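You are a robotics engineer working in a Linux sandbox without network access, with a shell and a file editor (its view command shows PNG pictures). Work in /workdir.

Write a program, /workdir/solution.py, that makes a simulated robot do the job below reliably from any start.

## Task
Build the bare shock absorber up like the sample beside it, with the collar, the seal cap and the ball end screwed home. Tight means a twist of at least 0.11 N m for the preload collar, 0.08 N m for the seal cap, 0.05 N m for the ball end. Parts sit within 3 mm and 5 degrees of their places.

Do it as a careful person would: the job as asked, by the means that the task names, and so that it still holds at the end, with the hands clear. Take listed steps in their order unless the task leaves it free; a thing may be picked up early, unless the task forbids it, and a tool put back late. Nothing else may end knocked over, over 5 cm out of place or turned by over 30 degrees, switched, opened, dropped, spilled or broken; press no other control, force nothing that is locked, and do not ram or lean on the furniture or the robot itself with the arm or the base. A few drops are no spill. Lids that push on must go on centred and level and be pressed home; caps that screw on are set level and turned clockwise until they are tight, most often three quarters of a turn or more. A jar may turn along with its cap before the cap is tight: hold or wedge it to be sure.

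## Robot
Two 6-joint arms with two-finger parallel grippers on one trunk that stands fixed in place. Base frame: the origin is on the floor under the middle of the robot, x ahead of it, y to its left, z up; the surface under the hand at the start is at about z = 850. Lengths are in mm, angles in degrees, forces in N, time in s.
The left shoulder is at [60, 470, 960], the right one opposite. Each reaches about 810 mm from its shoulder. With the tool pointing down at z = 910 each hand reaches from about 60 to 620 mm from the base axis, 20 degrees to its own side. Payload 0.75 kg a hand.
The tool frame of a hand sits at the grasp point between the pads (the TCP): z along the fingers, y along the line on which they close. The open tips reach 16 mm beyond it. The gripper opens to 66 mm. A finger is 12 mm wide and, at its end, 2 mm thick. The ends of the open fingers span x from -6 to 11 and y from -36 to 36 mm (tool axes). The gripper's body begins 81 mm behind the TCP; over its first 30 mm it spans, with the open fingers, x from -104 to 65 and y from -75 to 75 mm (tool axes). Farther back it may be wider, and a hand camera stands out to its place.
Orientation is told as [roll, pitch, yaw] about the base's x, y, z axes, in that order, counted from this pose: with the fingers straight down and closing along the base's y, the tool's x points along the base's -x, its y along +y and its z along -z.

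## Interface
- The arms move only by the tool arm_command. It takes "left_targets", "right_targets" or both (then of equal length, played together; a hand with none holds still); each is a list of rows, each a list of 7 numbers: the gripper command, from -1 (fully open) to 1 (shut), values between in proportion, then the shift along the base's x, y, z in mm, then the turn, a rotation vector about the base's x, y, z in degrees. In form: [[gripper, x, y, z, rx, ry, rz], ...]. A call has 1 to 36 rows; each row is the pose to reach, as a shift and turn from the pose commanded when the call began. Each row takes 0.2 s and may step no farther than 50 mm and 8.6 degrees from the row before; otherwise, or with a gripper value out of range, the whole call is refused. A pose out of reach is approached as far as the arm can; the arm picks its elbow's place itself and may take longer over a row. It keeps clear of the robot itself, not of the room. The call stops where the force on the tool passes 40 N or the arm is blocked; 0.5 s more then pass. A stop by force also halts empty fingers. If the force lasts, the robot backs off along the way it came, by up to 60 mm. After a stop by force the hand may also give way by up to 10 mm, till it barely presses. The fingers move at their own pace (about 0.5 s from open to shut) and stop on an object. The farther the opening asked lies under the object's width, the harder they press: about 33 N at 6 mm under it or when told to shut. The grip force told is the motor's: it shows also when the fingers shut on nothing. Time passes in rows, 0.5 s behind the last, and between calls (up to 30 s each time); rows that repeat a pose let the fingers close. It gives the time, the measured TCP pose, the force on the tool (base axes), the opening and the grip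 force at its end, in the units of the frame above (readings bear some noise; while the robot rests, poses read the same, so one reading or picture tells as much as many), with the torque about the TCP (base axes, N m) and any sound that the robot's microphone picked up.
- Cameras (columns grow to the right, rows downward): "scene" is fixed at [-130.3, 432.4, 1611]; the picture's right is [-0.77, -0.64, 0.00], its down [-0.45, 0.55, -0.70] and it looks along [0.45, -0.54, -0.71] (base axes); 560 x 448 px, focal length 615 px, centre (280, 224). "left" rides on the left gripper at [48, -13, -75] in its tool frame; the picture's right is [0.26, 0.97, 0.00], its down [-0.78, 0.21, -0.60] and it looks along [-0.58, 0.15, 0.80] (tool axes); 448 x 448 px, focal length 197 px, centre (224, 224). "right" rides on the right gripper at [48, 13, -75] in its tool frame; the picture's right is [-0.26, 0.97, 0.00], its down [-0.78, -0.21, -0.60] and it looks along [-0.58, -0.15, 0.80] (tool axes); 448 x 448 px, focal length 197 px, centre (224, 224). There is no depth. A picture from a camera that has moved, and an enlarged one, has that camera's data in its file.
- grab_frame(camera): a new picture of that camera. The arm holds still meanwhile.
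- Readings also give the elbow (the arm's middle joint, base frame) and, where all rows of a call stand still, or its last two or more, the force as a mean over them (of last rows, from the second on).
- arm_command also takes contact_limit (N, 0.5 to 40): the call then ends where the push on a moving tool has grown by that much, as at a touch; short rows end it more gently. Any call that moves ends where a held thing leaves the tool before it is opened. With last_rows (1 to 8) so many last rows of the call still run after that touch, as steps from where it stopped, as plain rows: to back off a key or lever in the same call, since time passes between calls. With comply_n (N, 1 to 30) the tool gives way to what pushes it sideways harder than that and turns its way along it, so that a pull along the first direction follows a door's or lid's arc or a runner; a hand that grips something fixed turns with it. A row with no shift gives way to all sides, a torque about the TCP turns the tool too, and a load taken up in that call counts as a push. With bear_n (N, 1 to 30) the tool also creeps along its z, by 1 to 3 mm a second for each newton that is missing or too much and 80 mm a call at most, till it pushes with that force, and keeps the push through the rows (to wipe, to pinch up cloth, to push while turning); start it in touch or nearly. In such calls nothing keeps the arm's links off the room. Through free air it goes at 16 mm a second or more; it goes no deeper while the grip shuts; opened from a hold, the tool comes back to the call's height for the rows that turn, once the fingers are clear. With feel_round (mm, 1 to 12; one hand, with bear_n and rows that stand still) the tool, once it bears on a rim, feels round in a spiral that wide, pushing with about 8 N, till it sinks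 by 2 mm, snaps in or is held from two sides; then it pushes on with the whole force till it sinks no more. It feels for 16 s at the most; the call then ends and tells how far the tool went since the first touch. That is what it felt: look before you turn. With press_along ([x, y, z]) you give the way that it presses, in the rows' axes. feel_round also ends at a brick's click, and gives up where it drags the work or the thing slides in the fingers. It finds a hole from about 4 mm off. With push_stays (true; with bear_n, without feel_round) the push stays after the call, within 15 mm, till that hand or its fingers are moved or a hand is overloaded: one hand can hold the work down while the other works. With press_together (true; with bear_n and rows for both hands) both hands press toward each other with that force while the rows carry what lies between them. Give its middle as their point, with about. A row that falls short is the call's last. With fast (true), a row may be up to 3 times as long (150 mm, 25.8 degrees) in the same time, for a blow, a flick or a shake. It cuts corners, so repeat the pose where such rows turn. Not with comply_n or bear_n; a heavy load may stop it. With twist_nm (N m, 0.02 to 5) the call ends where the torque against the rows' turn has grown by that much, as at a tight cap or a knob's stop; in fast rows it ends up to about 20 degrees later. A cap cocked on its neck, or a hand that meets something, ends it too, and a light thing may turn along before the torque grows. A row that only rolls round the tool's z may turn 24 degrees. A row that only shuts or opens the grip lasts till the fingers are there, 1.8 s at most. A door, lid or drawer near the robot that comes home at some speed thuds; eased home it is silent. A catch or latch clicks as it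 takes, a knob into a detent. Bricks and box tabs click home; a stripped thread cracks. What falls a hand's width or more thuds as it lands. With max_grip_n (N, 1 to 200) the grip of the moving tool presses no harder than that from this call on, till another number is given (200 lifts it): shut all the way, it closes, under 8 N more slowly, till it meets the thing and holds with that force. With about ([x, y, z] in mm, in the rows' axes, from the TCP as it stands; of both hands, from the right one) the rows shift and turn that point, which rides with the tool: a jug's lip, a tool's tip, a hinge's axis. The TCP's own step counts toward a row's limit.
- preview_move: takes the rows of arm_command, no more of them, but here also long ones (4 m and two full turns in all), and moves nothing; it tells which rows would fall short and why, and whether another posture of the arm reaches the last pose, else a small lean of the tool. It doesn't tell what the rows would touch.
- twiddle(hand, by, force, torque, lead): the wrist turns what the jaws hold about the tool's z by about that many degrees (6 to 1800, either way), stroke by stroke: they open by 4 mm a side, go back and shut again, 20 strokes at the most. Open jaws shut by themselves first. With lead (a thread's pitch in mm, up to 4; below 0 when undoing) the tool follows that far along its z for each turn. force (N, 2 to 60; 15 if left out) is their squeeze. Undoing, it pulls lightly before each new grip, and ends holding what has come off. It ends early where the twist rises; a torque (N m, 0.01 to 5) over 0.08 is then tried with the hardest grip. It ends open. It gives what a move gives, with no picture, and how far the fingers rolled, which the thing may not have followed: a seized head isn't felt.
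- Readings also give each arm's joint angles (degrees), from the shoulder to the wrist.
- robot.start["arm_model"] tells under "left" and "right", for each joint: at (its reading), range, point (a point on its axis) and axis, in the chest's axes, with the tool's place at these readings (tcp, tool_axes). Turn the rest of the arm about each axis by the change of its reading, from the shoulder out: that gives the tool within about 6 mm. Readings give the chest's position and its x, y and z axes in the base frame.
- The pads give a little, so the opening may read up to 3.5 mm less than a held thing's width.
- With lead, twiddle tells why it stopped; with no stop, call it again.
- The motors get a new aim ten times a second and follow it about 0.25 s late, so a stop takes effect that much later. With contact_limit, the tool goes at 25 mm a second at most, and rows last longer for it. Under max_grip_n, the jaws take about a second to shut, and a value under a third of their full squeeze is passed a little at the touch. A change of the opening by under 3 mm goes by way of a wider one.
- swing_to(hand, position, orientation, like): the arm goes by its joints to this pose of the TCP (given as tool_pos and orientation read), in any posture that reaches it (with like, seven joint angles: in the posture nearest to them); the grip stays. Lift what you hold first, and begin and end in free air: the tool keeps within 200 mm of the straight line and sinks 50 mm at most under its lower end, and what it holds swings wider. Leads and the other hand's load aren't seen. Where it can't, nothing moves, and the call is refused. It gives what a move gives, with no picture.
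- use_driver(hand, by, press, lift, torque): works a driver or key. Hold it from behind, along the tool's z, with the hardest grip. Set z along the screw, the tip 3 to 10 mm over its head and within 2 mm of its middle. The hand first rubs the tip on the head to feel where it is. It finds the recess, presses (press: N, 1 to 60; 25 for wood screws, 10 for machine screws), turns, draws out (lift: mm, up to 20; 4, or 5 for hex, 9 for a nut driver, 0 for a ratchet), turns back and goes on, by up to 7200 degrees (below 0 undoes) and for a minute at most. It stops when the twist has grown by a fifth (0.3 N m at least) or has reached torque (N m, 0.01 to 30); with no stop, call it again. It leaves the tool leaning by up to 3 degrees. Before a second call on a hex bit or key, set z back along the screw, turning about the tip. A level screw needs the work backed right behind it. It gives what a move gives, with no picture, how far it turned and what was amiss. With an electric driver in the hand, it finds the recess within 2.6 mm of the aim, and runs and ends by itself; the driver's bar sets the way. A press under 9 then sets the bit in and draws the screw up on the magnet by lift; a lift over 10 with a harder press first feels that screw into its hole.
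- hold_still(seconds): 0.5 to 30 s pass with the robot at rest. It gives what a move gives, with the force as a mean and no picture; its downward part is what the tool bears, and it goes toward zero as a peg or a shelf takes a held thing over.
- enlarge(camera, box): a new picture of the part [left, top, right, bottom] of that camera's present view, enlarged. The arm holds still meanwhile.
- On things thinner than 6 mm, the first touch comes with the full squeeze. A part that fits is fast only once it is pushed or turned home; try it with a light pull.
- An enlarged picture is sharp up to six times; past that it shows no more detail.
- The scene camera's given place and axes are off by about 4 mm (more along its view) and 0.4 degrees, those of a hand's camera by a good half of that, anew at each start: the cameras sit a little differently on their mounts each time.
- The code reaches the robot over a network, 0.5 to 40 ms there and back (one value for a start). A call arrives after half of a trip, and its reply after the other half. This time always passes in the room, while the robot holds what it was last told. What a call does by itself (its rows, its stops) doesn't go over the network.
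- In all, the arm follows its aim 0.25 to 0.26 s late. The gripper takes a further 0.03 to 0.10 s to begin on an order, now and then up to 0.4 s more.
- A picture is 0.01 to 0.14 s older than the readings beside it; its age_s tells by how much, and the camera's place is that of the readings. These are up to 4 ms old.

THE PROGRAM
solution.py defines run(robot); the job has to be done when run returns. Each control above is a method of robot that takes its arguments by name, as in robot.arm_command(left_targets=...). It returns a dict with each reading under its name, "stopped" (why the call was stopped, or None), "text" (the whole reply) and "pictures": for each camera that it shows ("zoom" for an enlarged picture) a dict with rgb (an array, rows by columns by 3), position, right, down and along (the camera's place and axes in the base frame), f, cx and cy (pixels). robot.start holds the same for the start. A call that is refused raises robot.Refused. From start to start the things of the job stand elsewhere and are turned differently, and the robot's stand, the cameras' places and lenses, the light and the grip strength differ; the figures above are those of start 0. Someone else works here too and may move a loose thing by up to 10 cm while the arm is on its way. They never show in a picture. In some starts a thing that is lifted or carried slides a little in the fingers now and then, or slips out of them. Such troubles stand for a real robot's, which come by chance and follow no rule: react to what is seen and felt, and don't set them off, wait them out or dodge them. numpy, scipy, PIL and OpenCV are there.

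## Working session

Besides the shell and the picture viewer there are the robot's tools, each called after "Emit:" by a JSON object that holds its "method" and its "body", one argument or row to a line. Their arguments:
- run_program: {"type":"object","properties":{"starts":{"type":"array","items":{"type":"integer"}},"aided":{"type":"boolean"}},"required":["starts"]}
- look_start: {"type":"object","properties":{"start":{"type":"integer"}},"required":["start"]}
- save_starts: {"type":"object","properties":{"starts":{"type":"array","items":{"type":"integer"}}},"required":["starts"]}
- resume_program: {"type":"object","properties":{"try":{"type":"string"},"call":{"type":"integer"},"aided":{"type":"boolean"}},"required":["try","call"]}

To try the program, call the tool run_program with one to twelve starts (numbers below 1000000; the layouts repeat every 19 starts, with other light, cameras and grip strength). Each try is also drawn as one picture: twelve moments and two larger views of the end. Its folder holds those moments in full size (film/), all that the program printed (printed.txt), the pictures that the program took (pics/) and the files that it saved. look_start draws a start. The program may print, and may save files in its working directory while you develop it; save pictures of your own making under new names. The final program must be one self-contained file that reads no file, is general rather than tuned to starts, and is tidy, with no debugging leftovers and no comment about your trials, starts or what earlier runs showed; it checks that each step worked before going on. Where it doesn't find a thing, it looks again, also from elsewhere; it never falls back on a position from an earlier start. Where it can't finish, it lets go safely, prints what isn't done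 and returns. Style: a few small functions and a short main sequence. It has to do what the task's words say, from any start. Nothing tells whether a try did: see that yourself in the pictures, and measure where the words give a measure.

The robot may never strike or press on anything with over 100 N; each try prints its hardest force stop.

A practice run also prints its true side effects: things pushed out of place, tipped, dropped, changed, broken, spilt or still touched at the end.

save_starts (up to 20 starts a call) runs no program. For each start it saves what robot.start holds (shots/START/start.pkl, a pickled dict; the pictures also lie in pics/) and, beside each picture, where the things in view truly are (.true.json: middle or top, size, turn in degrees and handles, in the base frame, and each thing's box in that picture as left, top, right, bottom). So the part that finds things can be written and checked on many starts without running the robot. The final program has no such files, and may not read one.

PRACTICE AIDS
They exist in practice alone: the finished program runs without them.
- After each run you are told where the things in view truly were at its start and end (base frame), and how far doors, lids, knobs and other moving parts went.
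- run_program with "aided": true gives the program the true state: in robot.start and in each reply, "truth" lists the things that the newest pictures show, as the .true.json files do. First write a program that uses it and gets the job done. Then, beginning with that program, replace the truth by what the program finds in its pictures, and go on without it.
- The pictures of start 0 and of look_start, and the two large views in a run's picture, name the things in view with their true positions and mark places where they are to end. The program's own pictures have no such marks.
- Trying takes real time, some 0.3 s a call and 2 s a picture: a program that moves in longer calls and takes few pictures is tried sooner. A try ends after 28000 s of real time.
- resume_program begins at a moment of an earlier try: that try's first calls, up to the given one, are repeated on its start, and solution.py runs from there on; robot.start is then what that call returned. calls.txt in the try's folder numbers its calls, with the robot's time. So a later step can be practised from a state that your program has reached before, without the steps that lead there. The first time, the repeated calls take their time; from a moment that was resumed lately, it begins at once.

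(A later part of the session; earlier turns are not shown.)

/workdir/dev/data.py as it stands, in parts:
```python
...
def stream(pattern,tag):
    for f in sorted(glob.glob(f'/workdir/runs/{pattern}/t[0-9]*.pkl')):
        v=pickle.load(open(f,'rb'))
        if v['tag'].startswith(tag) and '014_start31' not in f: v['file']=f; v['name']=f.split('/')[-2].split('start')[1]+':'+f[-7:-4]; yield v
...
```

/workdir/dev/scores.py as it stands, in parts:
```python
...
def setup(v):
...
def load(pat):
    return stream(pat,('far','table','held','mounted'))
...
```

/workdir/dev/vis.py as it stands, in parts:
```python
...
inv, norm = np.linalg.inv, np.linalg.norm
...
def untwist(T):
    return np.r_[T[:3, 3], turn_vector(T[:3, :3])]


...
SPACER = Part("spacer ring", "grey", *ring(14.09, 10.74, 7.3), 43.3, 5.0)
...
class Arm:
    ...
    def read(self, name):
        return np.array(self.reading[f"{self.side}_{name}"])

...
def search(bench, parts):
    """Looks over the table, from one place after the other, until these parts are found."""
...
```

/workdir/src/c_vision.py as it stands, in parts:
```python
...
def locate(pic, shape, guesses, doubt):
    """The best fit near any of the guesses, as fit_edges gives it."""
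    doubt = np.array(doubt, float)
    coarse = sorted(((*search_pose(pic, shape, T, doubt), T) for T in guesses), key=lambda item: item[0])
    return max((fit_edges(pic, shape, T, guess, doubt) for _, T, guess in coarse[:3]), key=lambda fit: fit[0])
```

```bash
cd /workdir && f=runs/022_start219/log.txt; n=$(grep -n 'TAKE spacer' $f | head -1 | cut -d: -f1); sed -n "$n,+50p" $f | grep -v likely | cut -c1-260
```

```text
 249.1 TAKE spacer ring call 170
 249.1 GRASP spacer ring left yaw -70 lean -0 direct True
 255.2   open 66 l tips [ 38.14 303.18 204.55] tilt 0.7 F [-5.  1. -4.] w 65.9 g 0.1
 255.2 SCAN left [440. 378. 850.]
 255.2  [34] far seal cap share 0.67 off [-1.09 -0.27 -0.05 -0.04 -0.01  0.  ] doubt [2.  2.  0.4 0.2 0.2 0.1]
 255.2     like 0.80 colour 1.00 ok [374.59 359.6  849.95] spin 0 true [374.0, 366.0, 856.0] yaw -108.0 tilt 0 age 0
 255.2  [35] far spacer ring share 0.76 off [-0.85  0.05  0.3   0.   -0.07 -0.  ] doubt [2.  2.  0.4 0.2 0.2 0.1]
 255.2     like 0.88 colour 1.00 ok [436.83 377.93 850.3 ] spin -0 true [436.0, 383.0, 854.0] yaw -2.0 tilt 0 age 0
 267.0  [36] table spacer ring share 0.40 off [ 1.77  1.19  0.14 -0.02 -0.03 -0.  ] doubt [3.  3.  0.4 0.2 0.2 0.1]
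 267.0     like 0.75 colour 0.94 ok [438.6  379.11 850.14] spin -0 true [436.0, 383.0, 854.0] yaw -2.0 tilt 0 age 0
 282.7    call 194 arm_command stopped: stopped in row 2 (left hand): the force on the tool passed its limit at 45 N (the readings are from after the stop); the commanded pose is now the measured one ['stops so far: 1, the hardest at 45 N', 'stopped in row 2 (
 282.7 TROUBLE in play : the left arm was stopped: stopped in row 2 (left hand): the force on the tool passed its limit at 45 N (the readings are from after the stop); the commanded pose is now the measured one
 282.7 TROUBLE in settle : the left arm was stopped: stopped in row 2 (left hand): the force on the tool passed its limit at 45 N (the readings are from after the stop); the commanded pose is now the measured one
 282.7 TROUBLE in settle : the left arm was stopped: stopped in row 2 (left hand): the force on the tool passed its limit at 45 N (the readings are from after the stop); the commanded pose is now the measured one
 282.7 TROUBLE in take : the left arm was stopped: stopped in row 2 (left hand): the force on the tool passed its limit at 45 N (the readings are from after the stop); the commanded pose is now the measured one
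 282.7 TAKE spacer ring call 194
 282.7 GRASP spacer ring left yaw 50 lean -0 direct True
 287.1    call 195 arm_command stopped: None ['stops so far: 1, the hardest at 45 N']
 288.3    call 196 arm_command stopped: None ['stops so far: 1, the hardest at 45 N']
 288.3   open 66 l tips [ 46.65 284.19 186.89] tilt 0.3 F [-6.  2. -2.] w 65.9 g 0.1
 288.3 SCAN left [437. 378. 850.]
 288.3  [37] far seal cap share 0.77 off [-1.45 -0.16 -0.03 -0.    0.01 -0.  ] doubt [2.  2.  0.4 0.2 0.2 0.1]
 288.3     like 0.79 colour 1.00 ok [374.38 360.77 849.97] spin -0 true [374.0, 366.0, 856.0] yaw -108.0 tilt 0 age 0
 288.3  [38] far spacer ring share 0.83 off [-1.28  0.2   0.4   0.01 -0.05  0.  ] doubt [2.  2.  0.4 0.2 0.2 0.1]
 288.3     like 0.87 colour 1.00 ok [436.55 379.12 850.4 ] spin 0 true [436.0, 383.0, 854.0] yaw -2.0 tilt 0 age 0
 298.1    call 200 arm_command stopped: None ['stops so far: 1, the hardest at 45 N']
 299.7    call 201 arm_command stopped: None ['stops so far: 1, the hardest at 45 N']
 299.7  [39] table spacer ring share 0.37 off [ 1.44  2.38  0.31  0.03 -0.01 -0.  ] doubt [3.  3.  0.4 0.2 0.2 0.1]
 299.7     like 0.75 colour 0.81 ok [437.99 381.5  850.31] spin -0 true [436.0, 383.0, 854.0] yaw -2.0 tilt 0 age 0
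 301.4    call 203 arm_command stopped: None ['stops so far: 1, the hardest at 45 N']
 302.3    call 204 arm_command stopped: None ['stops so far: 1, the hardest at 45 N']
 303.2    call 205 arm_command stopped: None ['stops so far: 1, the hardest at 45 N']
 304.2    call 206 arm_command stopped: None ['stops so far: 1, the hardest at 45 N']
 305.1    call 207 arm_command stopped: None ['stops so far: 1, the hardest at 45 N']
 306.0    call 208 arm_command stopped: None ['stops so far: 1, the hardest at 45 N']
 307.0    call 209 arm_command stopped: None ['stops so far: 1, the hardest at 45 N']
 307.9    call 210 arm_command stopped: None ['stops so far: 1, the hardest at 45 N']
 308.8    call 211 arm_command stopped: None ['stops so far: 1, the hardest at 45 N']
 309.8    call 212 arm_command stopped: None ['stops so far: 1, the hardest at 45 N']
 310.7    call 213 arm_command stopped: None ['stops so far: 1, the hardest at 45 N']
 311.6    call 214 arm_command stopped: None ['stops so far: 1, the hardest at 45 N']
 312.6    call 215 arm_command stopped: None ['stops so far: 1, the hardest at 45 N']
 313.6    call 216 arm_command stopped: stopped in row 2 (left hand): the force on the tool passed its limit at 43 N (the readings are from after the stop); the commanded pose is now the measured one ['stops so far: 2, the hardest at 45 N', 'stopped in row 2 (
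 313.6 TROUBLE in play : the left arm was stopped: stopped in row 2 (left hand): the force on the tool passed its limit at 43 N (the readings are from after the stop); the commanded pose is now the measured one
 313.6 TROUBLE in settle : the left arm was stopped: stopped in row 2 (left hand): the force on the tool passed its limit at 43 N (the readings are from after the stop); the commanded pose is now the measured one
```

```bash
cd /workdir/dev && cat showfit.py; python3 showfit.py 022 211:96 211:9 211:21 211:99 219:36 219:39; python3 - <<'E'
import pickle,numpy as np
np.set_printoptions(precision=2,suppress=True,linewidth=250)
P=pickle.load(open('../runs/022_start219/plays.pkl','rb'))
for p in P:
    if 262<p['clock']<283: print('%.1f'%p['clock'],p['n'],'q',p['q'],'want-q',p['want']-p['q'],'sag',p['sag0'],'dz %.1f'%(p['J'][2]@(p['want']-p['q'])))
E
grep -E 'STAND|cal left' ../runs/022_start219/log.txt
```

```text
import sys; from vis import *; from sheet import sheet; import pickle,glob
# showfit.py run start:n ... [raw]
run=sys.argv[1]; ims=[]; labels=[]
for a in sys.argv[2:]:
    s,n=a.split(':'); d=glob.glob(f'/workdir/runs/{run}_start{s}')[0]
    v=pickle.load(open(f'{d}/t{int(n):03d}.pkl','rb')); im=cv2.imread(f'{d}/t{int(n):03d}.jpg')[:,:,::-1]
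    ims+=[v['pic']['rgb'],im]; labels+=[a+' '+v['tag'],'%.2f f=%.0f'%(v['share'],v['pic']['f'])]
sheet(ims,6,size=(300,300),labels=labels)
265.3 13 q [ 15.49   5.95  87.81  -5.5   86.84 -55.6 ] want-q [ 0.16  0.01 -0.19 -0.05  0.17  0.24] sag [ 0.03 -0.62 -0.56  0.05 -0.3   0.25] dz 0.9
267.0 5 q [ 15.63  13.38 106.09  -5.69  61.3  -55.  ] want-q [ 0.03 -0.07  0.01  0.13 -0.12 -0.35] sag [ 0.03 -0.6  -0.56 -0.   -0.3   0.25] dz 0.4
268.8 2 q [ 15.49  15.41 107.95  -5.7   57.03 -55.8 ] want-q [-0.06  0.17 -0.55  0.14  0.59  0.23] sag [ 0.05 -0.6  -0.56 -0.   -0.41  0.25] dz 1.3
269.8 1 q [ 15.31  16.09 107.67  -5.5   57.04 -55.7 ] want-q [ 0.11  0.11  0.14 -0.07 -0.46  0.13] sag [-0.01 -0.44 -0.56  0.14 -0.03  0.25] dz -1.3
270.7 1 q [ 15.28  16.03 107.77  -5.41  56.87 -55.5 ] want-q [ 0.03  0.05  0.2   0.08 -0.52 -0.2 ] sag [-0.01 -0.33 -0.56  0.14 -0.48  0.38] dz -1.3
271.6 1 q [ 15.18  15.83 108.12  -5.21  56.3  -55.5 ] want-q [ 0.1   0.2  -0.06 -0.06 -0.07  0.  ] sag [-0.01 -0.33 -0.35  0.22 -1.    0.38] dz -1.1
272.6 1 q [ 15.08  15.58 108.48  -5.11  55.66 -55.4 ] want-q [ 0.1   0.25 -0.1   0.06  0.12 -0.1 ] sag [-0.01 -0.33 -0.35  0.22 -1.07  0.38] dz -1.3
273.5 1 q [ 15.01  15.23 108.97  -5.    54.97 -55.4 ] want-q [ 0.07  0.35 -0.2   0.17  0.24  0.  ] sag [-0.01 -0.33 -0.35  0.28 -1.07  0.38] dz -1.5
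274.4 1 q [ 14.66  14.9  109.4   -4.27  54.4  -55.6 ] want-q [ 0.35  0.33 -0.08 -0.38  0.02  0.2 ] sag [-0.01 -0.32 -0.35  0.45 -1.03  0.38] dz -1.9
275.4 1 q [ 14.63  14.48 110.02  -4.19  53.52 -55.6 ] want-q [ 0.03  0.42 -0.16  0.31  0.13  0.  ] sag [ 0.21 -0.26 -0.35  0.23 -1.03  0.38] dz -2.2
276.3 1 q [ 14.42  14.36 110.18  -3.79  53.3  -55.6 ] want-q [ 0.21  0.11  0.36  0.   -0.64 -0.  ] sag [ 0.21 -0.11 -0.35  0.54 -1.03  0.38] dz -2.3
277.2 1 q [ 14.08  13.87 110.94  -2.97  52.2  -56.1 ] want-q [ 0.35  0.5  -0.21 -0.35  0.2   0.5 ] sag [ 0.28 -0.11  0.01  0.54 -1.67  0.38] dz -2.4
278.1 1 q [ 13.85  13.3  111.79  -2.48  50.99 -56.1 ] want-q [ 0.23  0.56 -0.23 -0.01  0.22 -0.  ] sag [ 0.53  0.03  0.01  0.35 -1.67  0.5 ] dz -2.8
279.1 1 q [ 13.75  12.72 112.63  -2.38  49.81 -56.1 ] want-q [ 0.1   0.59 -0.14  0.49  0.02  0.  ] sag [ 0.66  0.32  0.01  0.35 -1.65  0.5 ] dz -3.4
280.0 1 q [ 13.29  12.06 113.67  -1.4   48.3  -56.2 ] want-q [ 0.46  0.66 -0.2  -0.18  0.09  0.1 ] sag [ 0.66  0.63  0.01  0.84 -1.65  0.5 ] dz -3.5
280.9 1 q [ 12.82  11.61 114.42  -0.29  47.21 -56.3 ] want-q [ 0.48  0.45  0.2  -0.07 -0.5   0.1 ] sag [ 1.01  1.01  0.01  0.82 -1.65  0.5 ] dz -3.7
281.9 1 q [ 12.39  11.11 115.26   0.7   45.97 -56.7 ] want-q [ 0.42  0.5   0.19  0.24 -0.45  0.4 ] sag [ 1.39  1.19  0.21  0.82 -2.16  0.5 ] dz -4.0
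   6.6 STAND [377.06  76.43 850.     0.    -0.     0.74]
  32.5 cal left [-1.8  -0.48 -0.01  5.51 -0.09 -0.78  1.52  0.38  2.36  0.28  0.19 -0.08  0.08 -0.07  0.01]
```

View /workdir/dev/v.png

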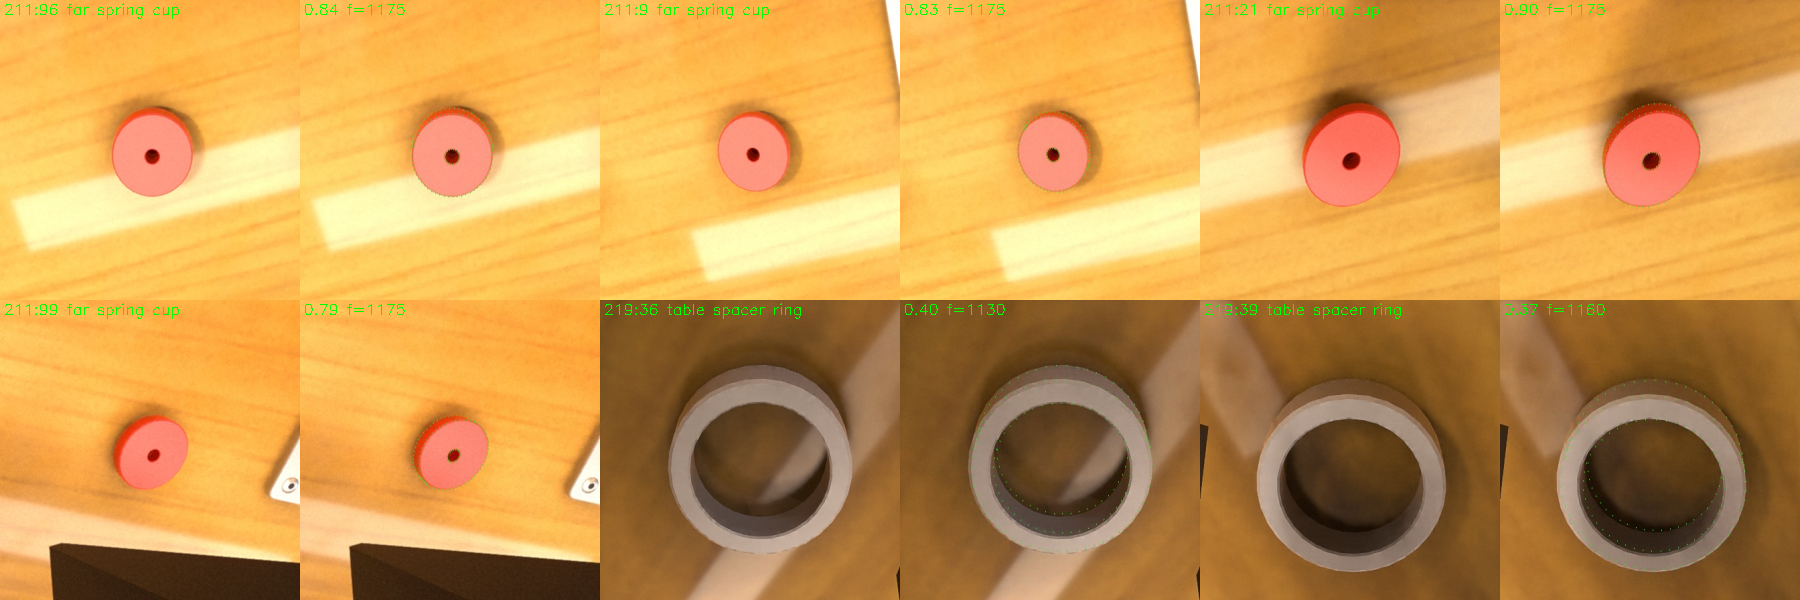

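```bash
cd /workdir && f=runs/022_start216/log.txt; n=$(grep -n 'TAKE ball' $f | head -1 | cut -d: -f1); sed -n "$n,+62p" $f | grep -v likely | cut -c1-230
```

```text
 766.5 TAKE ball end call 534
 766.5 GRASP ball end right yaw 140 lean 16 direct True
 771.0   open 66 r tips [-87.4   78.89 200.61] tilt 0.1 F [ -5. -10.  -6.] w 65.8 g 0.1
 771.0 SCAN right [311. -34. 850.]
 771.0  [97] far ball end share 0.81 off [-0.45 -0.    0.04  0.07 -0.04  0.9 ] doubt [ 2.   2.   0.4  0.2  0.2 10. ]
 771.0     like 0.89 colour 1.00 ok [310.22 -34.4  850.04] spin 161 true [315.0, -40.0, 864.0] yaw 161.0 tilt 0 age 0
 780.4  [98] table ball end share 0.75 off [-1.3   0.32  0.21  0.12  0.    0.76] doubt [ 3.   3.   0.4  0.2  0.2 10. ]
 780.4     like 0.87 colour 0.92 ok [311.35 -35.13 850.21] spin 162 true [315.0, -40.0, 864.0] yaw 161.0 tilt 0 age 0
 785.0   settled [-0.3  -0.12 -0.99]
 786.1   open 0 r tips [-60.86  80.43   4.38] tilt 16.0 F [-3. -8.  1.] w 10.8 g 31.9
 786.1 PUT ON ball end call 545
 791.1  [99] stand share 0.70 off [-0.13 -0.29  0.11  0.03  0.04  0.11] doubt [4.  4.  4.  0.8 0.8 0.8]
 791.1  [100] held ball end share 0.68 off [ 0.01  0.05  0.97  1.59  0.31 -0.95] doubt [1.5 0.7 1.5 1.5 2.  2.5]
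 791.1     like 0.77 colour 1.00 ok [ 373.76 -111.8  1018.72] spin 49 true [377.0, -118.0, 1032.0] yaw 71.0 tilt 4 age 0
 791.1  [101] held ball end share 0.75 off [-0.09  0.14  1.97  1.52 -0.25 -0.56] doubt [ 4.   1.   4.   2.  10.   2.5]
 791.1     like 0.76 colour 1.00 ok [ 373.59 -111.86 1019.72] spin 50 true [378.0, -118.0, 1032.0] yaw 71.0 tilt 4 age 0
 791.1     grip [ 0.68  0.06 21.84] [ 15.47  -1.09 -55.16] r tips [  3.6    3.48 172.24] tilt 12.2 F [-10. -11.  -6.] w 10.8 g 32.2 part [  2.62   2.41 168.72]
 794.0  [102] held ball end share 0.41 off [ 0.09  0.03 -0.13 -0.29 -0.97  0.01] doubt [1.5 0.7 1.5 1.5 2.  2.5]
 794.0     like 0.40 colour 1.00 NO [ 371.93 -112.53  986.81] spin 50 true [376.0, -118.0, 1000.0] yaw 38.0 tilt 0 age 0
 794.0  [103] held ball end share 0.45 off [ 0.11  0.13 -1.16  0.36 -0.81 -0.29] doubt [ 4.   1.   4.   2.  10.   2.5]
 794.0     like 0.36 colour 1.00 NO [ 371.85 -112.46  985.77] spin 50 true [376.0, -118.0, 1000.0] yaw 38.0 tilt 0 age 0
 794.0 TROUBLE in see_held : the ball end does not show between the fingers
 794.0 TROUBLE in put_on : the ball end does not show between the fingers
 795.5   open 0 r tips [  1.83   2.86 139.95] tilt 16.0 F [0. 0. 2.] w 10.6 g 32.3 part [  0.75   1.59 136.54]
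 795.5 PUT ON ball end call 553
 797.1  [104] stand share 0.66 off [ 0.06 -0.35  0.16 -0.05 -0.02  0.08] doubt [4.  4.  4.  0.8 0.8 0.8]
 797.1  [105] held ball end share 0.42 off [ 0.1   0.05  0.25 -0.26 -0.89  0.04] doubt [1.5 0.7 1.5 1.5 2.  2.5]
 797.1     like 0.42 colour 1.00 NO [ 372.55 -111.09 1018.32] spin 50 true [376.0, -117.0, 1031.0] yaw 38.0 tilt 2 age 0
 797.1  [106] held ball end share 0.48 off [ 0.18 -0.02 -0.29 -0.62 -1.35 -0.38] doubt [ 4.   1.   4.   2.  10.   2.5]
 797.1     like 0.39 colour 1.00 NO [ 372.66 -111.06 1017.78] spin 50 true [376.0, -117.0, 1031.0] yaw 38.0 tilt 2 age 0
 797.1 TROUBLE in see_held : the ball end does not show between the fingers
 797.1 TROUBLE in put_on : the ball end does not show between the fingers
 799.7   open 0 r tips [  2.39   4.39 171.63] tilt 14.0 F [-8. -9. -4.] w 10.6 g 31.5 part [  1.38   3.2  168.16]
 799.7 PUT ON ball end call 558
 801.1  [107] stand share 0.67 off [-0.19  0.16  0.11  0.02  0.03  0.09] doubt [4.  4.  4.  0.8 0.8 0.8]
 801.1  [108] held ball end share 0.45 off [ 0.13  0.02  0.18 -0.35 -0.84  0.52] doubt [1.5 0.7 1.5 1.5 2.  2.5]
 801.1     like 0.43 colour 1.00 NO [ 373.12 -111.37 1017.1 ] spin 51 true [377.0, -118.0, 1030.0] yaw 39.0 tilt 2 age 0
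 801.1  [109] held ball end share 0.50 off [ 0.18 -0.03 -0.08 -0.86 -1.48 -0.45] doubt [ 4.   1.   4.   2.  10.   2.5]
 801.1     like 0.39 colour 1.00 NO [ 373.19 -111.36 1016.85] spin 50 true [377.0, -118.0, 1030.0] yaw 39.0 tilt 2 age 0
 801.1 TROUBLE in see_held : the ball end does not show between the fingers
 801.1 TROUBLE in put_on : the ball end does not show between the fingers
 803.9   open 0 r tips [  3.21   3.92 170.49] tilt 13.7 F [-8. -8. -5.] w 10.6 g 31.4 part [  2.22   2.73 167.01]
 803.9 PUT DOWN ball end
 808.9    call 566 arm_command stopped: stopped in row 1 (right hand): the held thing left the tool; the commanded pose is now the measured one ['stopped in row 1 (right hand): the held thing left the tool; the commanded pose is n
 808.9 TROUBLE in play : the right arm was stopped: stopped in row 1 (right hand): the held thing left the tool; the commanded pose is now the measured one
 808.9 TROUBLE in move : the right arm was stopped: stopped in row 1 (right hand): the held thing left the tool; the commanded pose is now the measured one
 808.9 TROUBLE in settle : the right arm was stopped: stopped in row 1 (right hand): the held thing left the tool; the commanded pose is now the measured one
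 808.9 TROUBLE in settle : the right arm was stopped: stopped in row 1 (right hand): the held thing left the tool; the commanded pose is now the measured one
 808.9 TROUBLE in put_down : the right arm was stopped: stopped in row 1 (right hand): the held thing left the tool; the commanded pose is now the measured one
 809.9   open 0 r tips [  -3.84 -127.13    6.85] tilt 16.4 F [ 2.  2. -0.] w 0.0 g 24.9 part [  -4.71 -128.6     3.45]
 809.9 INSPECT ball end
 815.3   open 66 r tips [-55.6   -1.41 175.96] tilt 1.1 F [-1. -1. -1.] w 65.6 g 0.1
 815.3  [110] stand share 0.92 off [ 0.19  0.19 -0.41  0.04 -0.1  -0.14] doubt [4.  4.  4.  0.8 0.8 0.8]
 815.3  [111] mounted ball end share 0.12 off [ 0.05  0.02  2.72  0.01 -0.06  0.8 ] doubt [ 0.2  0.2  2.   0.5  0.5 10. ]
 815.3     like 0.07 colour 0.08 NO [ 371.2  -114.18  978.62] spin 1 true [309.0, -261.0, 855.0] yaw -148.0 tilt 97 age 0
 815.3 GAP ball end None true [309.0, -261.0, 855.0] yaw -148.0 tilt 97 age 0
 820.6 SCAN right [ 381. -174.  850.]
 828.4 SCAN left [381.  36. 850.]
 828.4  [112] far ball end share 0.37 off [ 0.42  0.1  -0.02 -0.03  0.02 -2.38] doubt [ 2.   2.   0.4  0.2  0.2 10. ]
 828.4     like 0.37 colour 0.92 NO [415.47 -84.13 849.98] spin 158 true [309.0, -261.0, 855.0] yaw -148.0 tilt 97 age 0
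```

```bash
cd /workdir && f=runs/022_start223/log.txt; n=$(grep -n 'TAKE seal' $f | head -1 | cut -d: -f1); sed -n "$n,+70p" $f | grep -v likely | cut -c1-230
```

```text
 385.6 TAKE seal cap call 263
 385.6 GRASP seal cap left yaw -180 lean 16 direct True
 394.5   open 66 l tips [ 97.25 266.88 197.38] tilt 0.4 F [-9.  4. -5.] w 66.0 g 0.0
 394.5 SCAN left [493. 237. 850.]
 394.5  [49] far ball end share 0.00 off [0. 0. 0. 0. 0. 0.] doubt [ 2.   2.   0.4  0.2  0.2 10. ]
 394.5     like 0.00 colour 0.00 NO [596.48 110.61 850.  ] spin 60 true [427.0, -82.0, 864.0] yaw -175.0 tilt 0 age 0
 394.5  [50] far ball end share 0.00 off [-0.  0.  0.  0.  0. -0.] doubt [ 2.   2.   0.4  0.2  0.2 10. ]
 394.5     like 0.00 colour 0.92 NO [591.48  98.61 850.  ] spin 40 true [427.0, -82.0, 864.0] yaw -175.0 tilt 0 age 0
 394.5  [51] far seal cap share 0.41 off [-0.68  0.7  -0.14  0.01  0.01  0.  ] doubt [2.  2.  0.4 0.2 0.2 0.1]
 394.5     like 0.73 colour 1.00 ok [493.79 236.31 849.86] spin 0 true [498.0, 243.0, 856.0] yaw -156.0 tilt 0 age 0
 406.4  [52] table seal cap share 0.84 off [ 1.19 -1.   -0.51  0.    0.02  0.  ] doubt [3.  3.  0.4 0.2 0.2 0.1]
 406.4     like 0.88 colour 1.00 ok [494.99 235.31 849.49] spin 0 true [498.0, 243.0, 856.0] yaw -156.0 tilt 0 age 0
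 408.9   settled [ 0.03 -0.74  0.69]
 410.1   open 0 l tips [121.48 264.21   1.36] tilt 16.1 F [-4.  3.  0.] w 17.8 g 33.2
 410.1 PUT ON seal cap call 276
 413.8  [53] stand share 0.87 off [ 0.26 -0.1  -0.13 -0.03 -0.01 -0.01] doubt [4.  4.  4.  0.8 0.8 0.8]
 413.8  [54] held seal cap share 0.89 off [ 0.2   0.1  -0.6   0.42 -0.11 -0.  ] doubt [1.5  0.7  1.5  1.5  2.   0.03]
 413.8     like 0.90 colour 0.94 ok [ 370.43  -29.72 1012.72] spin 170 true [374.0, -21.0, 1018.0] yaw -165.0 tilt 4 age 0
 413.8  [55] held seal cap share 0.88 off [ 0.18  0.07 -0.61  0.28 -0.02  0.  ] doubt [ 4.    1.    4.    2.   10.    0.03]
 413.8     like 0.87 colour 0.94 ok [ 370.45  -29.7  1012.71] spin 170 true [374.0, -21.0, 1018.0] yaw -165.0 tilt 4 age 0
 413.8     grip [ 1.07  0.1  20.45] [ 15.99  -0.32 -55.02] l tips [ -2.88  -0.9  164.62] tilt 18.2 F [-8. 13. -5.] w 17.8 g 33.0 part [ -1.2   -1.36 162.72]
 415.8  [56] held seal cap share 0.86 off [-0.04 -0.    0.02  0.04  0.13  0.  ] doubt [1.5  0.7  1.5  1.5  2.   0.03]
 415.8     like 0.87 colour 1.00 ok [372.79 -28.02 984.63] spin 170 true [376.0, -20.0, 990.0] yaw -165.0 tilt 1 age 0
 415.8  [57] held seal cap share 0.56 off [-0.24 -0.19  2.31 -0.19 -2.77  0.  ] doubt [ 4.    1.    4.    2.   10.    0.03]
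 415.8     like 0.84 colour 1.00 ok [373.02 -27.9  986.92] spin 170 true [377.0, -20.0, 990.0] yaw -165.0 tilt 1 age 0
 415.8     grip [ 1.11  0.09 20.44] [ 15.86  -0.35 -55.06] l tips [ -0.51   0.68 136.58] tilt 16.0 F [-7. 13. -3.] w 17.8 g 32.9 part [  1.16   0.34 134.63]
 425.6   settled [-0.27  0.26  1.14]
 427.8   touch to 122.9 l tips [ -0.09  -2.26 127.63] tilt 16.4 F [  6. -11.   8.] w 17.8 g 32.9 part [  1.59  -2.66 125.69]
 431.5   touch to 82.0 l tips [  2.04  -4.66 120.72] tilt 19.4 F [-2.  2. 20.] w 17.8 g 33.0 part [  3.8   -5.15 118.88]
 437.3   touch to 80.0 l tips [ 3.87 -2.55 90.87] tilt 17.5 F [  7. -13.  10.] w 10.8 g 32.9 part [ 5.58 -2.99 88.97]
 441.3   touch to 78.0 l tips [ 4.05 -2.88 90.09] tilt 17.8 F [  7. -10.  10.] w 10.8 g 32.8 part [ 5.77 -3.31 88.2 ]
 441.3 TROUBLE in put_on : the seal cap does not go down
 442.2   open 0 l tips [ 4.04 -2.67 89.99] tilt 17.7 F [  6. -10.  10.] w 10.8 g 33.2 part [ 5.76 -3.11 88.1 ]
 442.2 INSPECT seal cap
 456.1   open 66 r tips [-63.57   2.24 172.85] tilt 0.4 F [ -6. -11.  -5.] w 65.8 g 0.1
 456.1  [58] stand share 0.86 off [-0.12 -0.23  0.33 -0.06 -0.01  0.03] doubt [4.  4.  4.  0.8 0.8 0.8]
 456.1  [59] mounted seal cap share 0.19 off [-0.01 -0.06 -0.26  0.04  0.02  0.  ] doubt [0.2 0.2 2.  0.5 0.5 0.1]
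 456.1     like 0.26 colour 0.31 NO [371.61 -28.42 931.74] spin 0 true [278.0, 479.0, 1184.0] yaw 63.0 tilt 71 age 0
 456.1 GAP seal cap None true [278.0, 479.0, 1184.0] yaw 63.0 tilt 71 age 0
 458.9 SCAN right [382. -88. 850.]
 466.0 SCAN left [382. 122. 850.]
 472.2 SCAN right [ 382. -288.  850.]
 477.3 SCAN left [381. 302. 850.]
 480.4 SCAN left [302.  12. 850.]
 487.9 SCAN right [ 302. -168.  850.]
 494.4 SCAN left [301. 192. 850.]
 500.7 SCAN right [ 302. -348.  850.]
 506.1 SCAN left [301. 372. 850.]
 510.8 SCAN left [472.  12. 850.]
 518.0 SCAN right [ 472. -168.  850.]
 524.9 SCAN left [471. 192. 850.]
 530.9 SCAN right [ 472. -348.  850.]
 536.5 SCAN left [471. 372. 850.]
 541.0 END ['preload collar', 'spacer ring'] real 936
```

```bash
cd /workdir/dev && python3 showfit.py 022 216:100 216:102 216:106 223:54 223:56 223:57; cd ..; for s in 211 213 215; do f=runs/022_start$s/log.txt; grep -E -B4 'TROUBLE in see_held' $f | cut -c1-200 | grep -E 'held|like' | head -12; echo; done
```

```text
 357.2  [53] held seal cap share 0.91 off [ 0.    0.01 -0.03  0.02  0.07  0.  ] doubt [1.5  0.7  1.5  1.5  2.   0.03]
 357.2     like 0.93 colour 0.25 NO [322.71 139.43 987.33] spin -50 true [324.0, 130.0, 993.0] yaw 168.0 tilt 1 age 0
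 357.2  [54] held seal cap share 0.85 off [ 0.01  0.02 -0.06  0.07  0.04 -0.  ] doubt [ 4.    1.    4.    2.   10.    0.03]
 357.2     like 0.88 colour 0.25 NO [322.72 139.42 987.3 ] spin -50 true [324.0, 130.0, 993.0] yaw 168.0 tilt 1 age 0
 357.2 TROUBLE in see_held : the seal cap does not show between the fingers
 362.2  [58] held seal cap share 0.90 off [-0.03 -0.03  0.03 -0.06  0.1   0.  ] doubt [1.5  0.7  1.5  1.5  2.   0.03]
 362.2     like 0.93 colour 0.38 NO [324.51 140.43 991.15] spin -50 true [325.0, 131.0, 997.0] yaw 168.0 tilt 0 age 0
 362.2  [59] held seal cap share 0.92 off [-0.02 -0.    0.   -0.01  0.07 -0.  ] doubt [ 4.    1.    4.    2.   10.    0.03]
 362.2     like 0.91 colour 0.31 NO [324.54 140.44 991.12] spin -50 true [326.0, 131.0, 997.0] yaw 168.0 tilt 0 age 0
 362.2 TROUBLE in see_held : the seal cap does not show between the fingers

 308.9  [49] held seal cap share 0.75 off [ 0.23 -0.02  0.33 -0.29  0.17 -0.  ] doubt [1.5  0.7  1.5  1.5  2.   0.03]
 308.9     like 0.90 colour 0.00 NO [ 319.99  134.25 1018.13] spin -50 true [326.0, 129.0, 1024.0] yaw 73.0 tilt 1 age 0
 308.9  [50] held seal cap share 0.60 off [ 0.13 -0.19  2.66 -0.69 -2.62 -0.  ] doubt [ 4.    1.    4.    2.   10.    0.03]
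 308.9     like 0.81 colour 0.00 NO [ 319.81  134.2  1020.47] spin -50 true [326.0, 129.0, 1024.0] yaw 73.0 tilt 1 age 0
 308.9 TROUBLE in see_held : the seal cap does not show between the fingers
 312.3  [52] held seal cap share 0.71 off [ 0.24  0.01  0.4  -0.3   0.2   0.  ] doubt [1.5  0.7  1.5  1.5  2.   0.03]
 312.3     like 0.89 colour 0.00 NO [ 317.67  135.   1022.57] spin -50 true [324.0, 130.0, 1028.0] yaw 73.0 tilt 0 age 0
 312.3  [53] held seal cap share 0.75 off [ 0.23 -0.01  0.39 -0.46  0.23 -0.  ] doubt [ 4.    1.    4.    2.   10.    0.03]
 312.3     like 0.90 colour 0.00 NO [ 317.66  135.   1022.56] spin -50 true [324.0, 130.0, 1028.0] yaw 73.0 tilt 0 age 0
 312.3 TROUBLE in see_held : the seal cap does not show between the fingers
 315.5  [55] held seal cap share 0.73 off [ 0.23  0.05  0.42 -0.23  0.21 -0.  ] doubt [1.5  0.7  1.5  1.5  2.   0.03]
 315.5     like 0.91 colour 0.00 NO [ 318.2   134.68 1022.26] spin -50 true [325.0, 130.0, 1028.0] yaw 73.0 tilt 0 age 0

 348.6  [49] held seal cap share 0.72 off [-0.    0.22  0.32  0.3   0.08 -0.  ] doubt [1.5  0.7  1.5  1.5  2.   0.03]
 348.6     like 0.88 colour 0.00 NO [ 329.5   128.84 1017.48] spin -50 true [326.0, 129.0, 1024.0] yaw -179.0 tilt 1 age 0
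 348.6  [50] held seal cap share 0.74 off [-0.03  0.21  0.38  0.26  0.16  0.  ] doubt [ 4.    1.    4.    2.   10.    0.03]
 348.6     like 0.89 colour 0.00 NO [ 329.48  128.85 1017.54] spin -50 true [326.0, 129.0, 1024.0] yaw -179.0 tilt 1 age 0
 348.6 TROUBLE in see_held : the seal cap does not show between the fingers
 352.5  [52] held seal cap share 0.65 off [-0.01  0.19  0.48  0.01  0.22  0.  ] doubt [1.5  0.7  1.5  1.5  2.   0.03]
 352.5     like 0.86 colour 0.00 NO [ 327.26  130.04 1023.07] spin -50 true [324.0, 130.0, 1029.0] yaw -179.0 tilt 0 age 0
 352.5  [53] held seal cap share 0.70 off [ 0.01  0.26  0.43  0.3   0.18 -0.  ] doubt [ 4.    1.    4.    2.   10.    0.03]
 352.5     like 0.88 colour 0.00 NO [ 327.32  130.06 1023.02] spin -50 true [324.0, 130.0, 1029.0] yaw -179.0 tilt 0 age 0
 352.5 TROUBLE in see_held : the seal cap does not show between the fingers
 355.9  [55] held seal cap share 0.68 off [0.07 0.27 0.45 0.33 0.04 0.  ] doubt [1.5  0.7  1.5  1.5  2.   0.03]
 355.9     like 0.86 colour 0.00 NO [ 327.5   129.99 1025.41] spin -50 true [324.0, 130.0, 1031.0] yaw -179.0 tilt 0 age 0
```

View /workdir/dev/v.png

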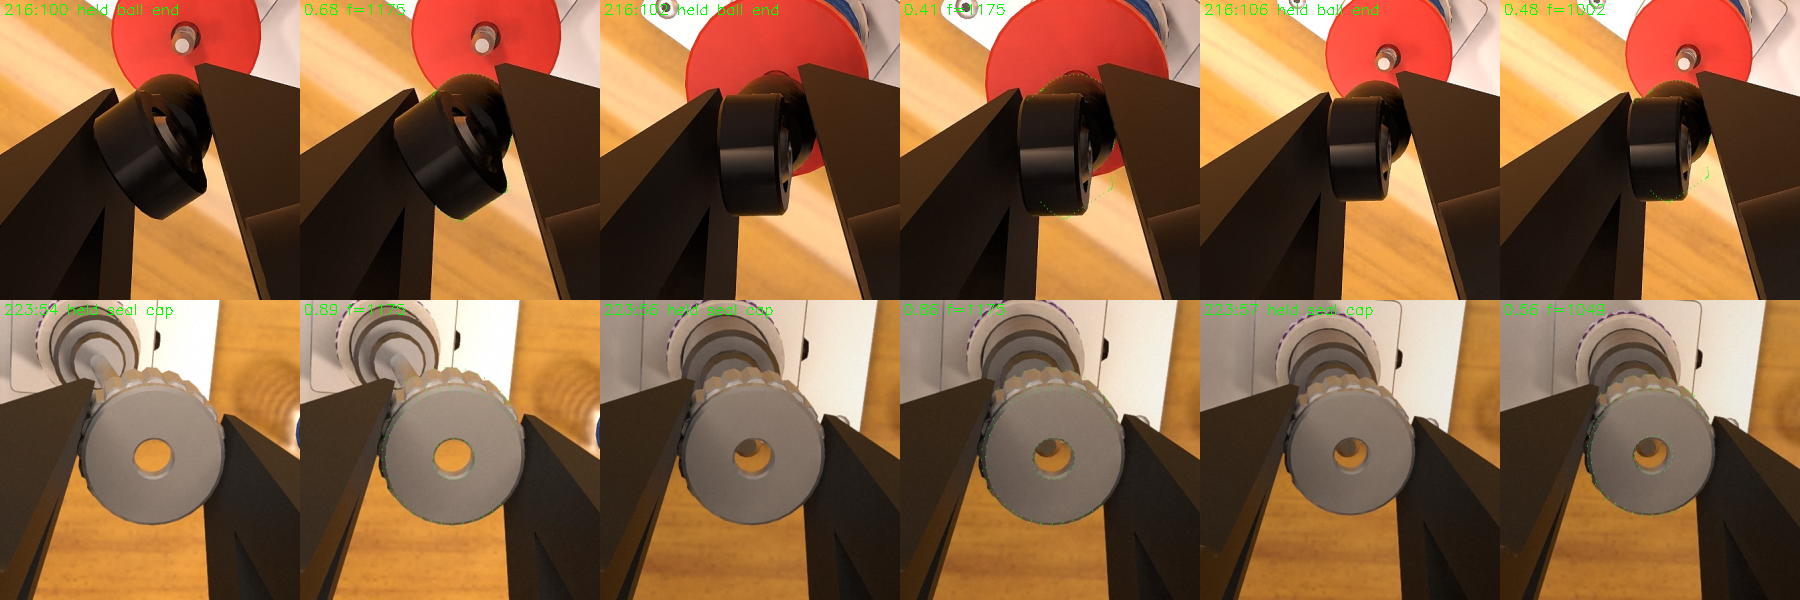

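```bash
cd /workdir && cat > dev/slides.py <<'E'
import re,glob,sys,numpy as np
np.set_printoptions(precision=1,suppress=True,linewidth=250)
num=lambda s:np.array([float(x) for x in s.split()])
for d in sorted(sum((glob.glob(f'/workdir/runs/{p}') for p in sys.argv[1:]),[])):
    try: L=open(d+'/log.txt').read().split('\n')
    except: continue
    out=[];prev=None;name='';n=0;lean=0;spin=None
    for l in L:
        if ' TAKE ' in l: name=l.split('TAKE ')[1].split(' call')[0]; prev=None; n+=1
        if ' GRASP ' in l: lean=float(l.split('lean ')[1].split()[0])
        m=re.search(r'grip \[(.*?)\] \[(.*?)\]',l)
        if m:
            g=np.r_[num(m[1]),num(m[2])[:2]]
            if prev is None:
                if abs(g[3]-57.3*np.sin(np.radians(lean)))>3 or abs(g[0]-lean*.05)>2: out.append(f'{name[-6:]} first {g} lean {lean:.0f}')
            elif abs(g-prev)[[0,2]].max()>.8 or abs(g-prev)[3]>2: out.append(f'{name[-6:]} change {g-prev}')
            prev=g
        if 'left the tool' in l and 'call' in l: out.append('LEFT '+name)
    print(d[-12:],n,'; '.join(out))
E
python3 dev/slides.py '019*' '022*'; python3 - <<'E'
import pickle,numpy as np
np.set_printoptions(precision=2,suppress=True,linewidth=250)
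P=pickle.load(open('runs/022_start223/plays.pkl','rb'))
for p in P:
    if 415<p['clock']<432: print('%.1f'%p['clock'],p['n'],'dq',p['q']-p['before'],'want-q',p['want']-p['q'],'sag',p['sag0'],'miss',(p['J'][:3]@(p['want']-p['q'])))
print(p['q'])
E
```

```text
019_start200 27 
019_start201 8 r ring first [ 2.3  0.1 21.  -7.7  0. ] lean -8; al cap first [ 2.   0.2 20.4 -8.3 -0.1] lean -8; spring first [-6.1 -0.2 63.4  8.8  0.4] lean 8
019_start202 1 
019_start203 1 
019_start204 1 collar first [ 2.1  0.1 20.8 -9.3 -0.4] lean -8; collar change [-0.4  0.2  1.   1.2 -0.4]
019_start205 3 
019_start206 1 
019_start207 8 r ring first [ 2.3 -0.1 20.9 -7.8  0.3] lean -8; al cap first [  4.6  -0.1  21.7 -15.1   0.5] lean -16; spring first [-4.3 -0.2 62.9  7.8  0.2] lean 8; ng cup first [  4.8  -0.2  22.1 -15.9   0.1] lean -16; ll end first [ 2.  -0.2 20.8 -8.9  0.5] lean -8
019_start208 7 
019_start209 3 
022_start210 7 al cap first [ 2.4  0.  20.3 -8.2 -0. ] lean -8
022_start211 19 collar first [ 2.5  0.4 22.6 -8.  -0.5] lean -8; r ring first [ 1.9  0.1 21.7 -7.5  0.4] lean -8; spring first [-11.5  -0.3  61.2  16.    0.6] lean 16
022_start212 8 p stop first [  3.8   0.1  19.9 -15.9   0.9] lean -16
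022_start213 8 ng cup first [ 1.9 -0.1 23.2 -7.8 -0.4] lean -8; ll end first [  4.2   0.1  19.9 -17.2  -0.1] lean -16
022_start214 7 collar first [  4.8  -0.   19.4 -31.1   1.9] lean -32; r ring first [ 2.4 -0.1 20.8 -7.8 -0.1] lean -8; al cap first [  3.6  -0.1  19.8 -15.8   0. ] lean -16; p stop first [  3.2   0.   19.2 -15.6  -2.4] lean -16; spring first [ 21.6   0.   56.9 -23.3   0. ] lean -24; ng cup first [  4.6  -0.3  22.  -15.4   0.3] lean -16; ll end first [  5.7  -0.1  20.9 -17.    0.3] lean -16
022_start215 9 p stop first [-2.4  0.3 19.   0.7  1.4] lean -0; spring first [-10.6   0.1  60.2  16.   -0. ] lean 16
022_start216 8 collar first [ 2.2 -0.4 21.2 -7.3  0.3] lean -8; r ring first [  5.6  -0.2  20.1 -23.4   0. ] lean -24; LEFT ball end
022_start217 7 spring first [-11.1   0.3  60.8  15.4  -0.6] lean 16
022_start218 7 
022_start219 25 
022_start223 4 collar first [ 2.3  0.  20.3 -9.   0.5] lean -8; collar change [-0.5  0.2  1.   0.9 -0.8]
022_start226 8 r ring change [ 0.   0.   1.6  0.2 -0.2]; al cap first [  3.7  -0.2  21.7 -15.2   0.4] lean -16; p stop first [ 2.6 -0.1 19.4 -8.9  3.9] lean -8; spring first [-3.4 -0.  65.6  5.8  0. ] lean 8; ng cup first [  5.1  -0.2  22.3 -16.3  -0.2] lean -16; ll end first [ 2.9 -0.2 21.2 -9.3 -0.2] lean -8
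415.8 2 dq [-0.13  3.83 -2.03 -0.42  2.11 -0.8 ] want-q [ 0.05 -0.6  -0.27  0.18  0.2   0.13] sag [ 0.03 -0.25 -0.36 -0.25 -0.54  0.31] miss [-1.16 -0.14  7.31]
417.3 1 dq [-0.07  0.51 -1.57  0.11  1.24 -0.  ] want-q [ 0.07 -0.51  0.89  0.2  -0.68  0.  ] sag [ 0.03 -0.25 -0.63 -0.23 -0.35  0.31] miss [-1.19 -0.64  0.32]
418.2 1 dq [-0.01 -0.03 -0.    0.59 -0.09 -0.2 ] want-q [ 0.01  0.03  0.   -0.22  0.09  0.2 ] sag [ 0.03 -0.25 -0.63 -0.03 -0.83  0.31] miss [ 0.39  0.55 -0.18]
419.1 1 dq [ 0.01  0.03  0.01 -0.29 -0.41  0.  ] want-q [-0.01 -0.03 -0.01  0.11  0.41 -0.  ] sag [ 0.03 -0.25 -0.63 -0.09 -0.83  0.31] miss [-0.86  1.11  0.02]
420.1 1 dq [-0.01  0.05  0.8  -0.   -0.34  0.  ] want-q [ 0.01 -0.05 -0.8   0.    0.81 -0.  ] sag [ 0.03 -0.25 -0.63 -0.09 -0.54  0.31] miss [-0.53  0.79  4.61]
421.0 1 dq [ 0.02  0.2  -1.62  0.    1.68  0.  ] want-q [-0.02 -0.2   0.58  0.09 -0.7  -0.  ] sag [ 0.03 -0.25 -0.84 -0.09  0.27  0.31] miss [ 0.32 -0.89 -0.98]
421.9 1 dq [ 0.    0.16 -0.31 -0.    0.11 -0.  ] want-q [-0.   -0.16  0.31  0.   -0.39  0.  ] sag [ 0.03 -0.25 -0.84  0.01 -0.22  0.31] miss [ 0.26 -0.46  0.08]
422.8 1 dq [-0.01 -0.    0.04  0.1  -0.75 -0.  ] want-q [ 0.01  0.   -0.04 -0.1   0.59  0.  ] sag [ 0.03 -0.25 -0.84  0.01 -0.62  0.31] miss [-0.74  1.82 -0.11]
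423.8 1 dq [-0.02 -0.01  0.12 -0.01  0.73 -0.  ] want-q [ 0.02  0.01 -0.12  0.01 -0.17  0.  ] sag [ 0.03 -0.25 -0.84  0.01 -0.22  0.31] miss [ 0.18 -0.88  0.64]
424.7 1 dq [ 0.    0.04  0.01  0.   -0.02  0.  ] want-q [-0.   -0.04 -0.01 -0.   -0.23 -0.  ] sag [ 0.03 -0.25 -0.84  0.01 -0.22  0.31] miss [ 0.41 -0.66  0.55]
425.6 1 dq [-0.    0.53 -0.8   0.    0.27  0.  ] want-q [ 0.   -0.53  0.8  -0.   -0.51 -0.  ] sag [ 0.03 -0.25 -0.84  0.01 -0.46  0.31] miss [-0.21  0.38  1.14]
427.8 7 dq [ 0.   -3.09  8.11  0.   -6.9   1.1 ] want-q [ 0.11 -0.12  0.68 -0.24  0.29  0.23] sag [ 0.03 -0.27 -0.6   0.01 -0.96  0.31] miss [-1.53  2.34 -2.84]
431.5 15 dq [ 0.2  -3.76  8.77 -1.   -8.41  2.1 ] want-q [-0.09  2.93  1.04  0.55  0.5   0.04] sag [ 0.03 -0.27 -0.6   0.01 -0.96  0.31] miss [ -2.33   2.76 -37.06]
[  2.99 -22.85  93.97  -1.81 108.52  -0.3 ]
```

```bash
cd /workdir/dev && cat data.py | head -40; cat > zfit.py <<'E'
from scores import *
import glob,re
last={};rows=collections.defaultdict(list)
for v in stream(sys.argv[1],('table','held')):
    kind,part,shape,true,cam,off=setup(v); pic=v['pic']; start=v['name'].split(':')[0]
    if kind=='table':
        g=v['guesses']; s,T,H=locate(pic,shape,[v['T']],(2,2,2.5,.2,.2,part.spin_doubt))
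        z=(cam@T)[2,3]-850; last[start]=(part.name,z,s,v['share'],v['name'],np.sqrt(inv(H+1e-3*np.eye(6))[2,2]))
        if start=='219' and part is SPACER and int(v['name'][-3:])<42: print(last[start])
    elif start in last and last[start][0]==part.name:
        name,z,s,s0,n,sd=last.pop(start); dz=untwist(inv(v['guesses'][0])@v['T'])[2]
        rows[name].append((z,dz,s,s0))
for k,r in rows.items():
    r=np.array(r); print(k,'\n  z ',r[:,0].round(1),'\n  dz',r[:,1].round(1),'\n  diff mean %.2f sd %.2f ; dz sd %.2f'%((r[:,0]-r[:,1]).mean(),(r[:,0]-r[:,1]).std(),r[:,1].std()),'share',r[:,2].mean().round(2),r[:,3].mean().round(2))
E
python3 zfit.py '022*'
```

```text
import pickle,glob,sys
sys.path.insert(0,'/workdir'); sys.path.insert(0,'/workdir/dev')
def views(pattern,tag): return list(stream(pattern,tag))
def stream(pattern,tag):
    for f in sorted(glob.glob(f'/workdir/runs/{pattern}/t[0-9]*.pkl')):
        v=pickle.load(open(f,'rb'))
        if v['tag'].startswith(tag) and '014_start31' not in f: v['file']=f; v['name']=f.split('/')[-2].split('start')[1]+':'+f[-7:-4]; yield v
def add_hides(v):
    import vis, numpy as np
    lens,width=v['lens'],v['width']
    v['pic']['hides']=lambda X: vis.in_fingers(vis.apply(lens,vis.unit(X)[:,None]*np.arange(30,170,1.)[:,None]),width).any(1)
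('spacer ring', np.float64(2.9829052532439846), np.float64(0.95625), np.float64(0.4), '219:036', np.float64(0.17494745935931105))
('spacer ring', np.float64(3.02341953157611), np.float64(0.975), np.float64(0.37267080745341613), '219:039', np.float64(0.1812567018178601))
preload collar 
  z  [-1.6 -2.1 -2.4 -0.9 -0.6 -2.1 -1.2 -1.7 -1.7 -2.9 -1.5 -0.6] 
  dz [-0.7  1.5 -1.8 -0.3  2.4 -1.5  0.  -0.8 -1.4 -0.8 -0.2  0.3] 
  diff mean -1.33 sd 0.99 ; dz sd 1.17 share 0.69 0.53
spacer ring 
  z  [ 0.2 -0.1 -0.4  0.2 -0.3  0.6  0.1 -0.1 -1.1 -0.3 -0.8] 
  dz [ 0.2 -0.1 -0.3  0.4  0.1  0.7  0.5  0.9 -0.7  0.  -0.5] 
  diff mean -0.29 sd 0.29 ; dz sd 0.47 share 0.96 0.96
seal cap 
  z  [-0.6 -1.3 -0.5 -1.1 -0.4  0.6 -1.  -0.7 -0.3  0.4 -2.1 -0.4 -1.2 -1.6] 
  dz [-0.2 -0.8  0.4 -0.8  0.3  1.4 -0.6  0.3  0.  -0.6 -1.2  0.8 -0.6 -1.4] 
  diff mean -0.53 sd 0.52 ; dz sd 0.77 share 0.85 0.84
bump stop 
  z  [-0.1 -0.5  0.1 -0.4  0.2 -1.2 -0.8 -0.1 -1.4 -1.5 -0.8] 
  dz [0.6 1.2 2.4 0.9 1.8 0.4 0.5 1.8 0.9 1.  0.5] 
  diff mean -1.69 sd 0.51 ; dz sd 0.62 share 0.84 0.83
shock spring 
  z  [ 1.1  0.7  0.2  2.3  1.1  0.2  0.8  1.1  0.5 -0.6] 
  dz [ 0.9  0.2  0.5  1.9  1.5  0.8  1.2  0.9  0.7 -1.6] 
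  diff mean 0.07 sd 0.46 ; dz sd 0.89 share 0.61 0.6
spring cup 
  z  [-0.6 -0.5 -0.9 -0.2  0.7  0.  -1.4 -0.3 -1. ] 
  dz [-0.7 -0.8 -0.9 -0.5  0.6 -0.1 -0.9 -0.3 -0.9] 
  diff mean 0.03 sd 0.22 ; dz sd 0.49 share 0.98 0.98
ball end 
  z  [ 1.   0.6  2.2  1.8  1.1  1.3 -0.2  0.3  1.8] 
  dz [0.6 1.1 1.2 1.  0.1 1.  0.1 0.3 1.3] 
  diff mean 0.35 sd 0.51 ; dz sd 0.46 share 0.86 0.78
```

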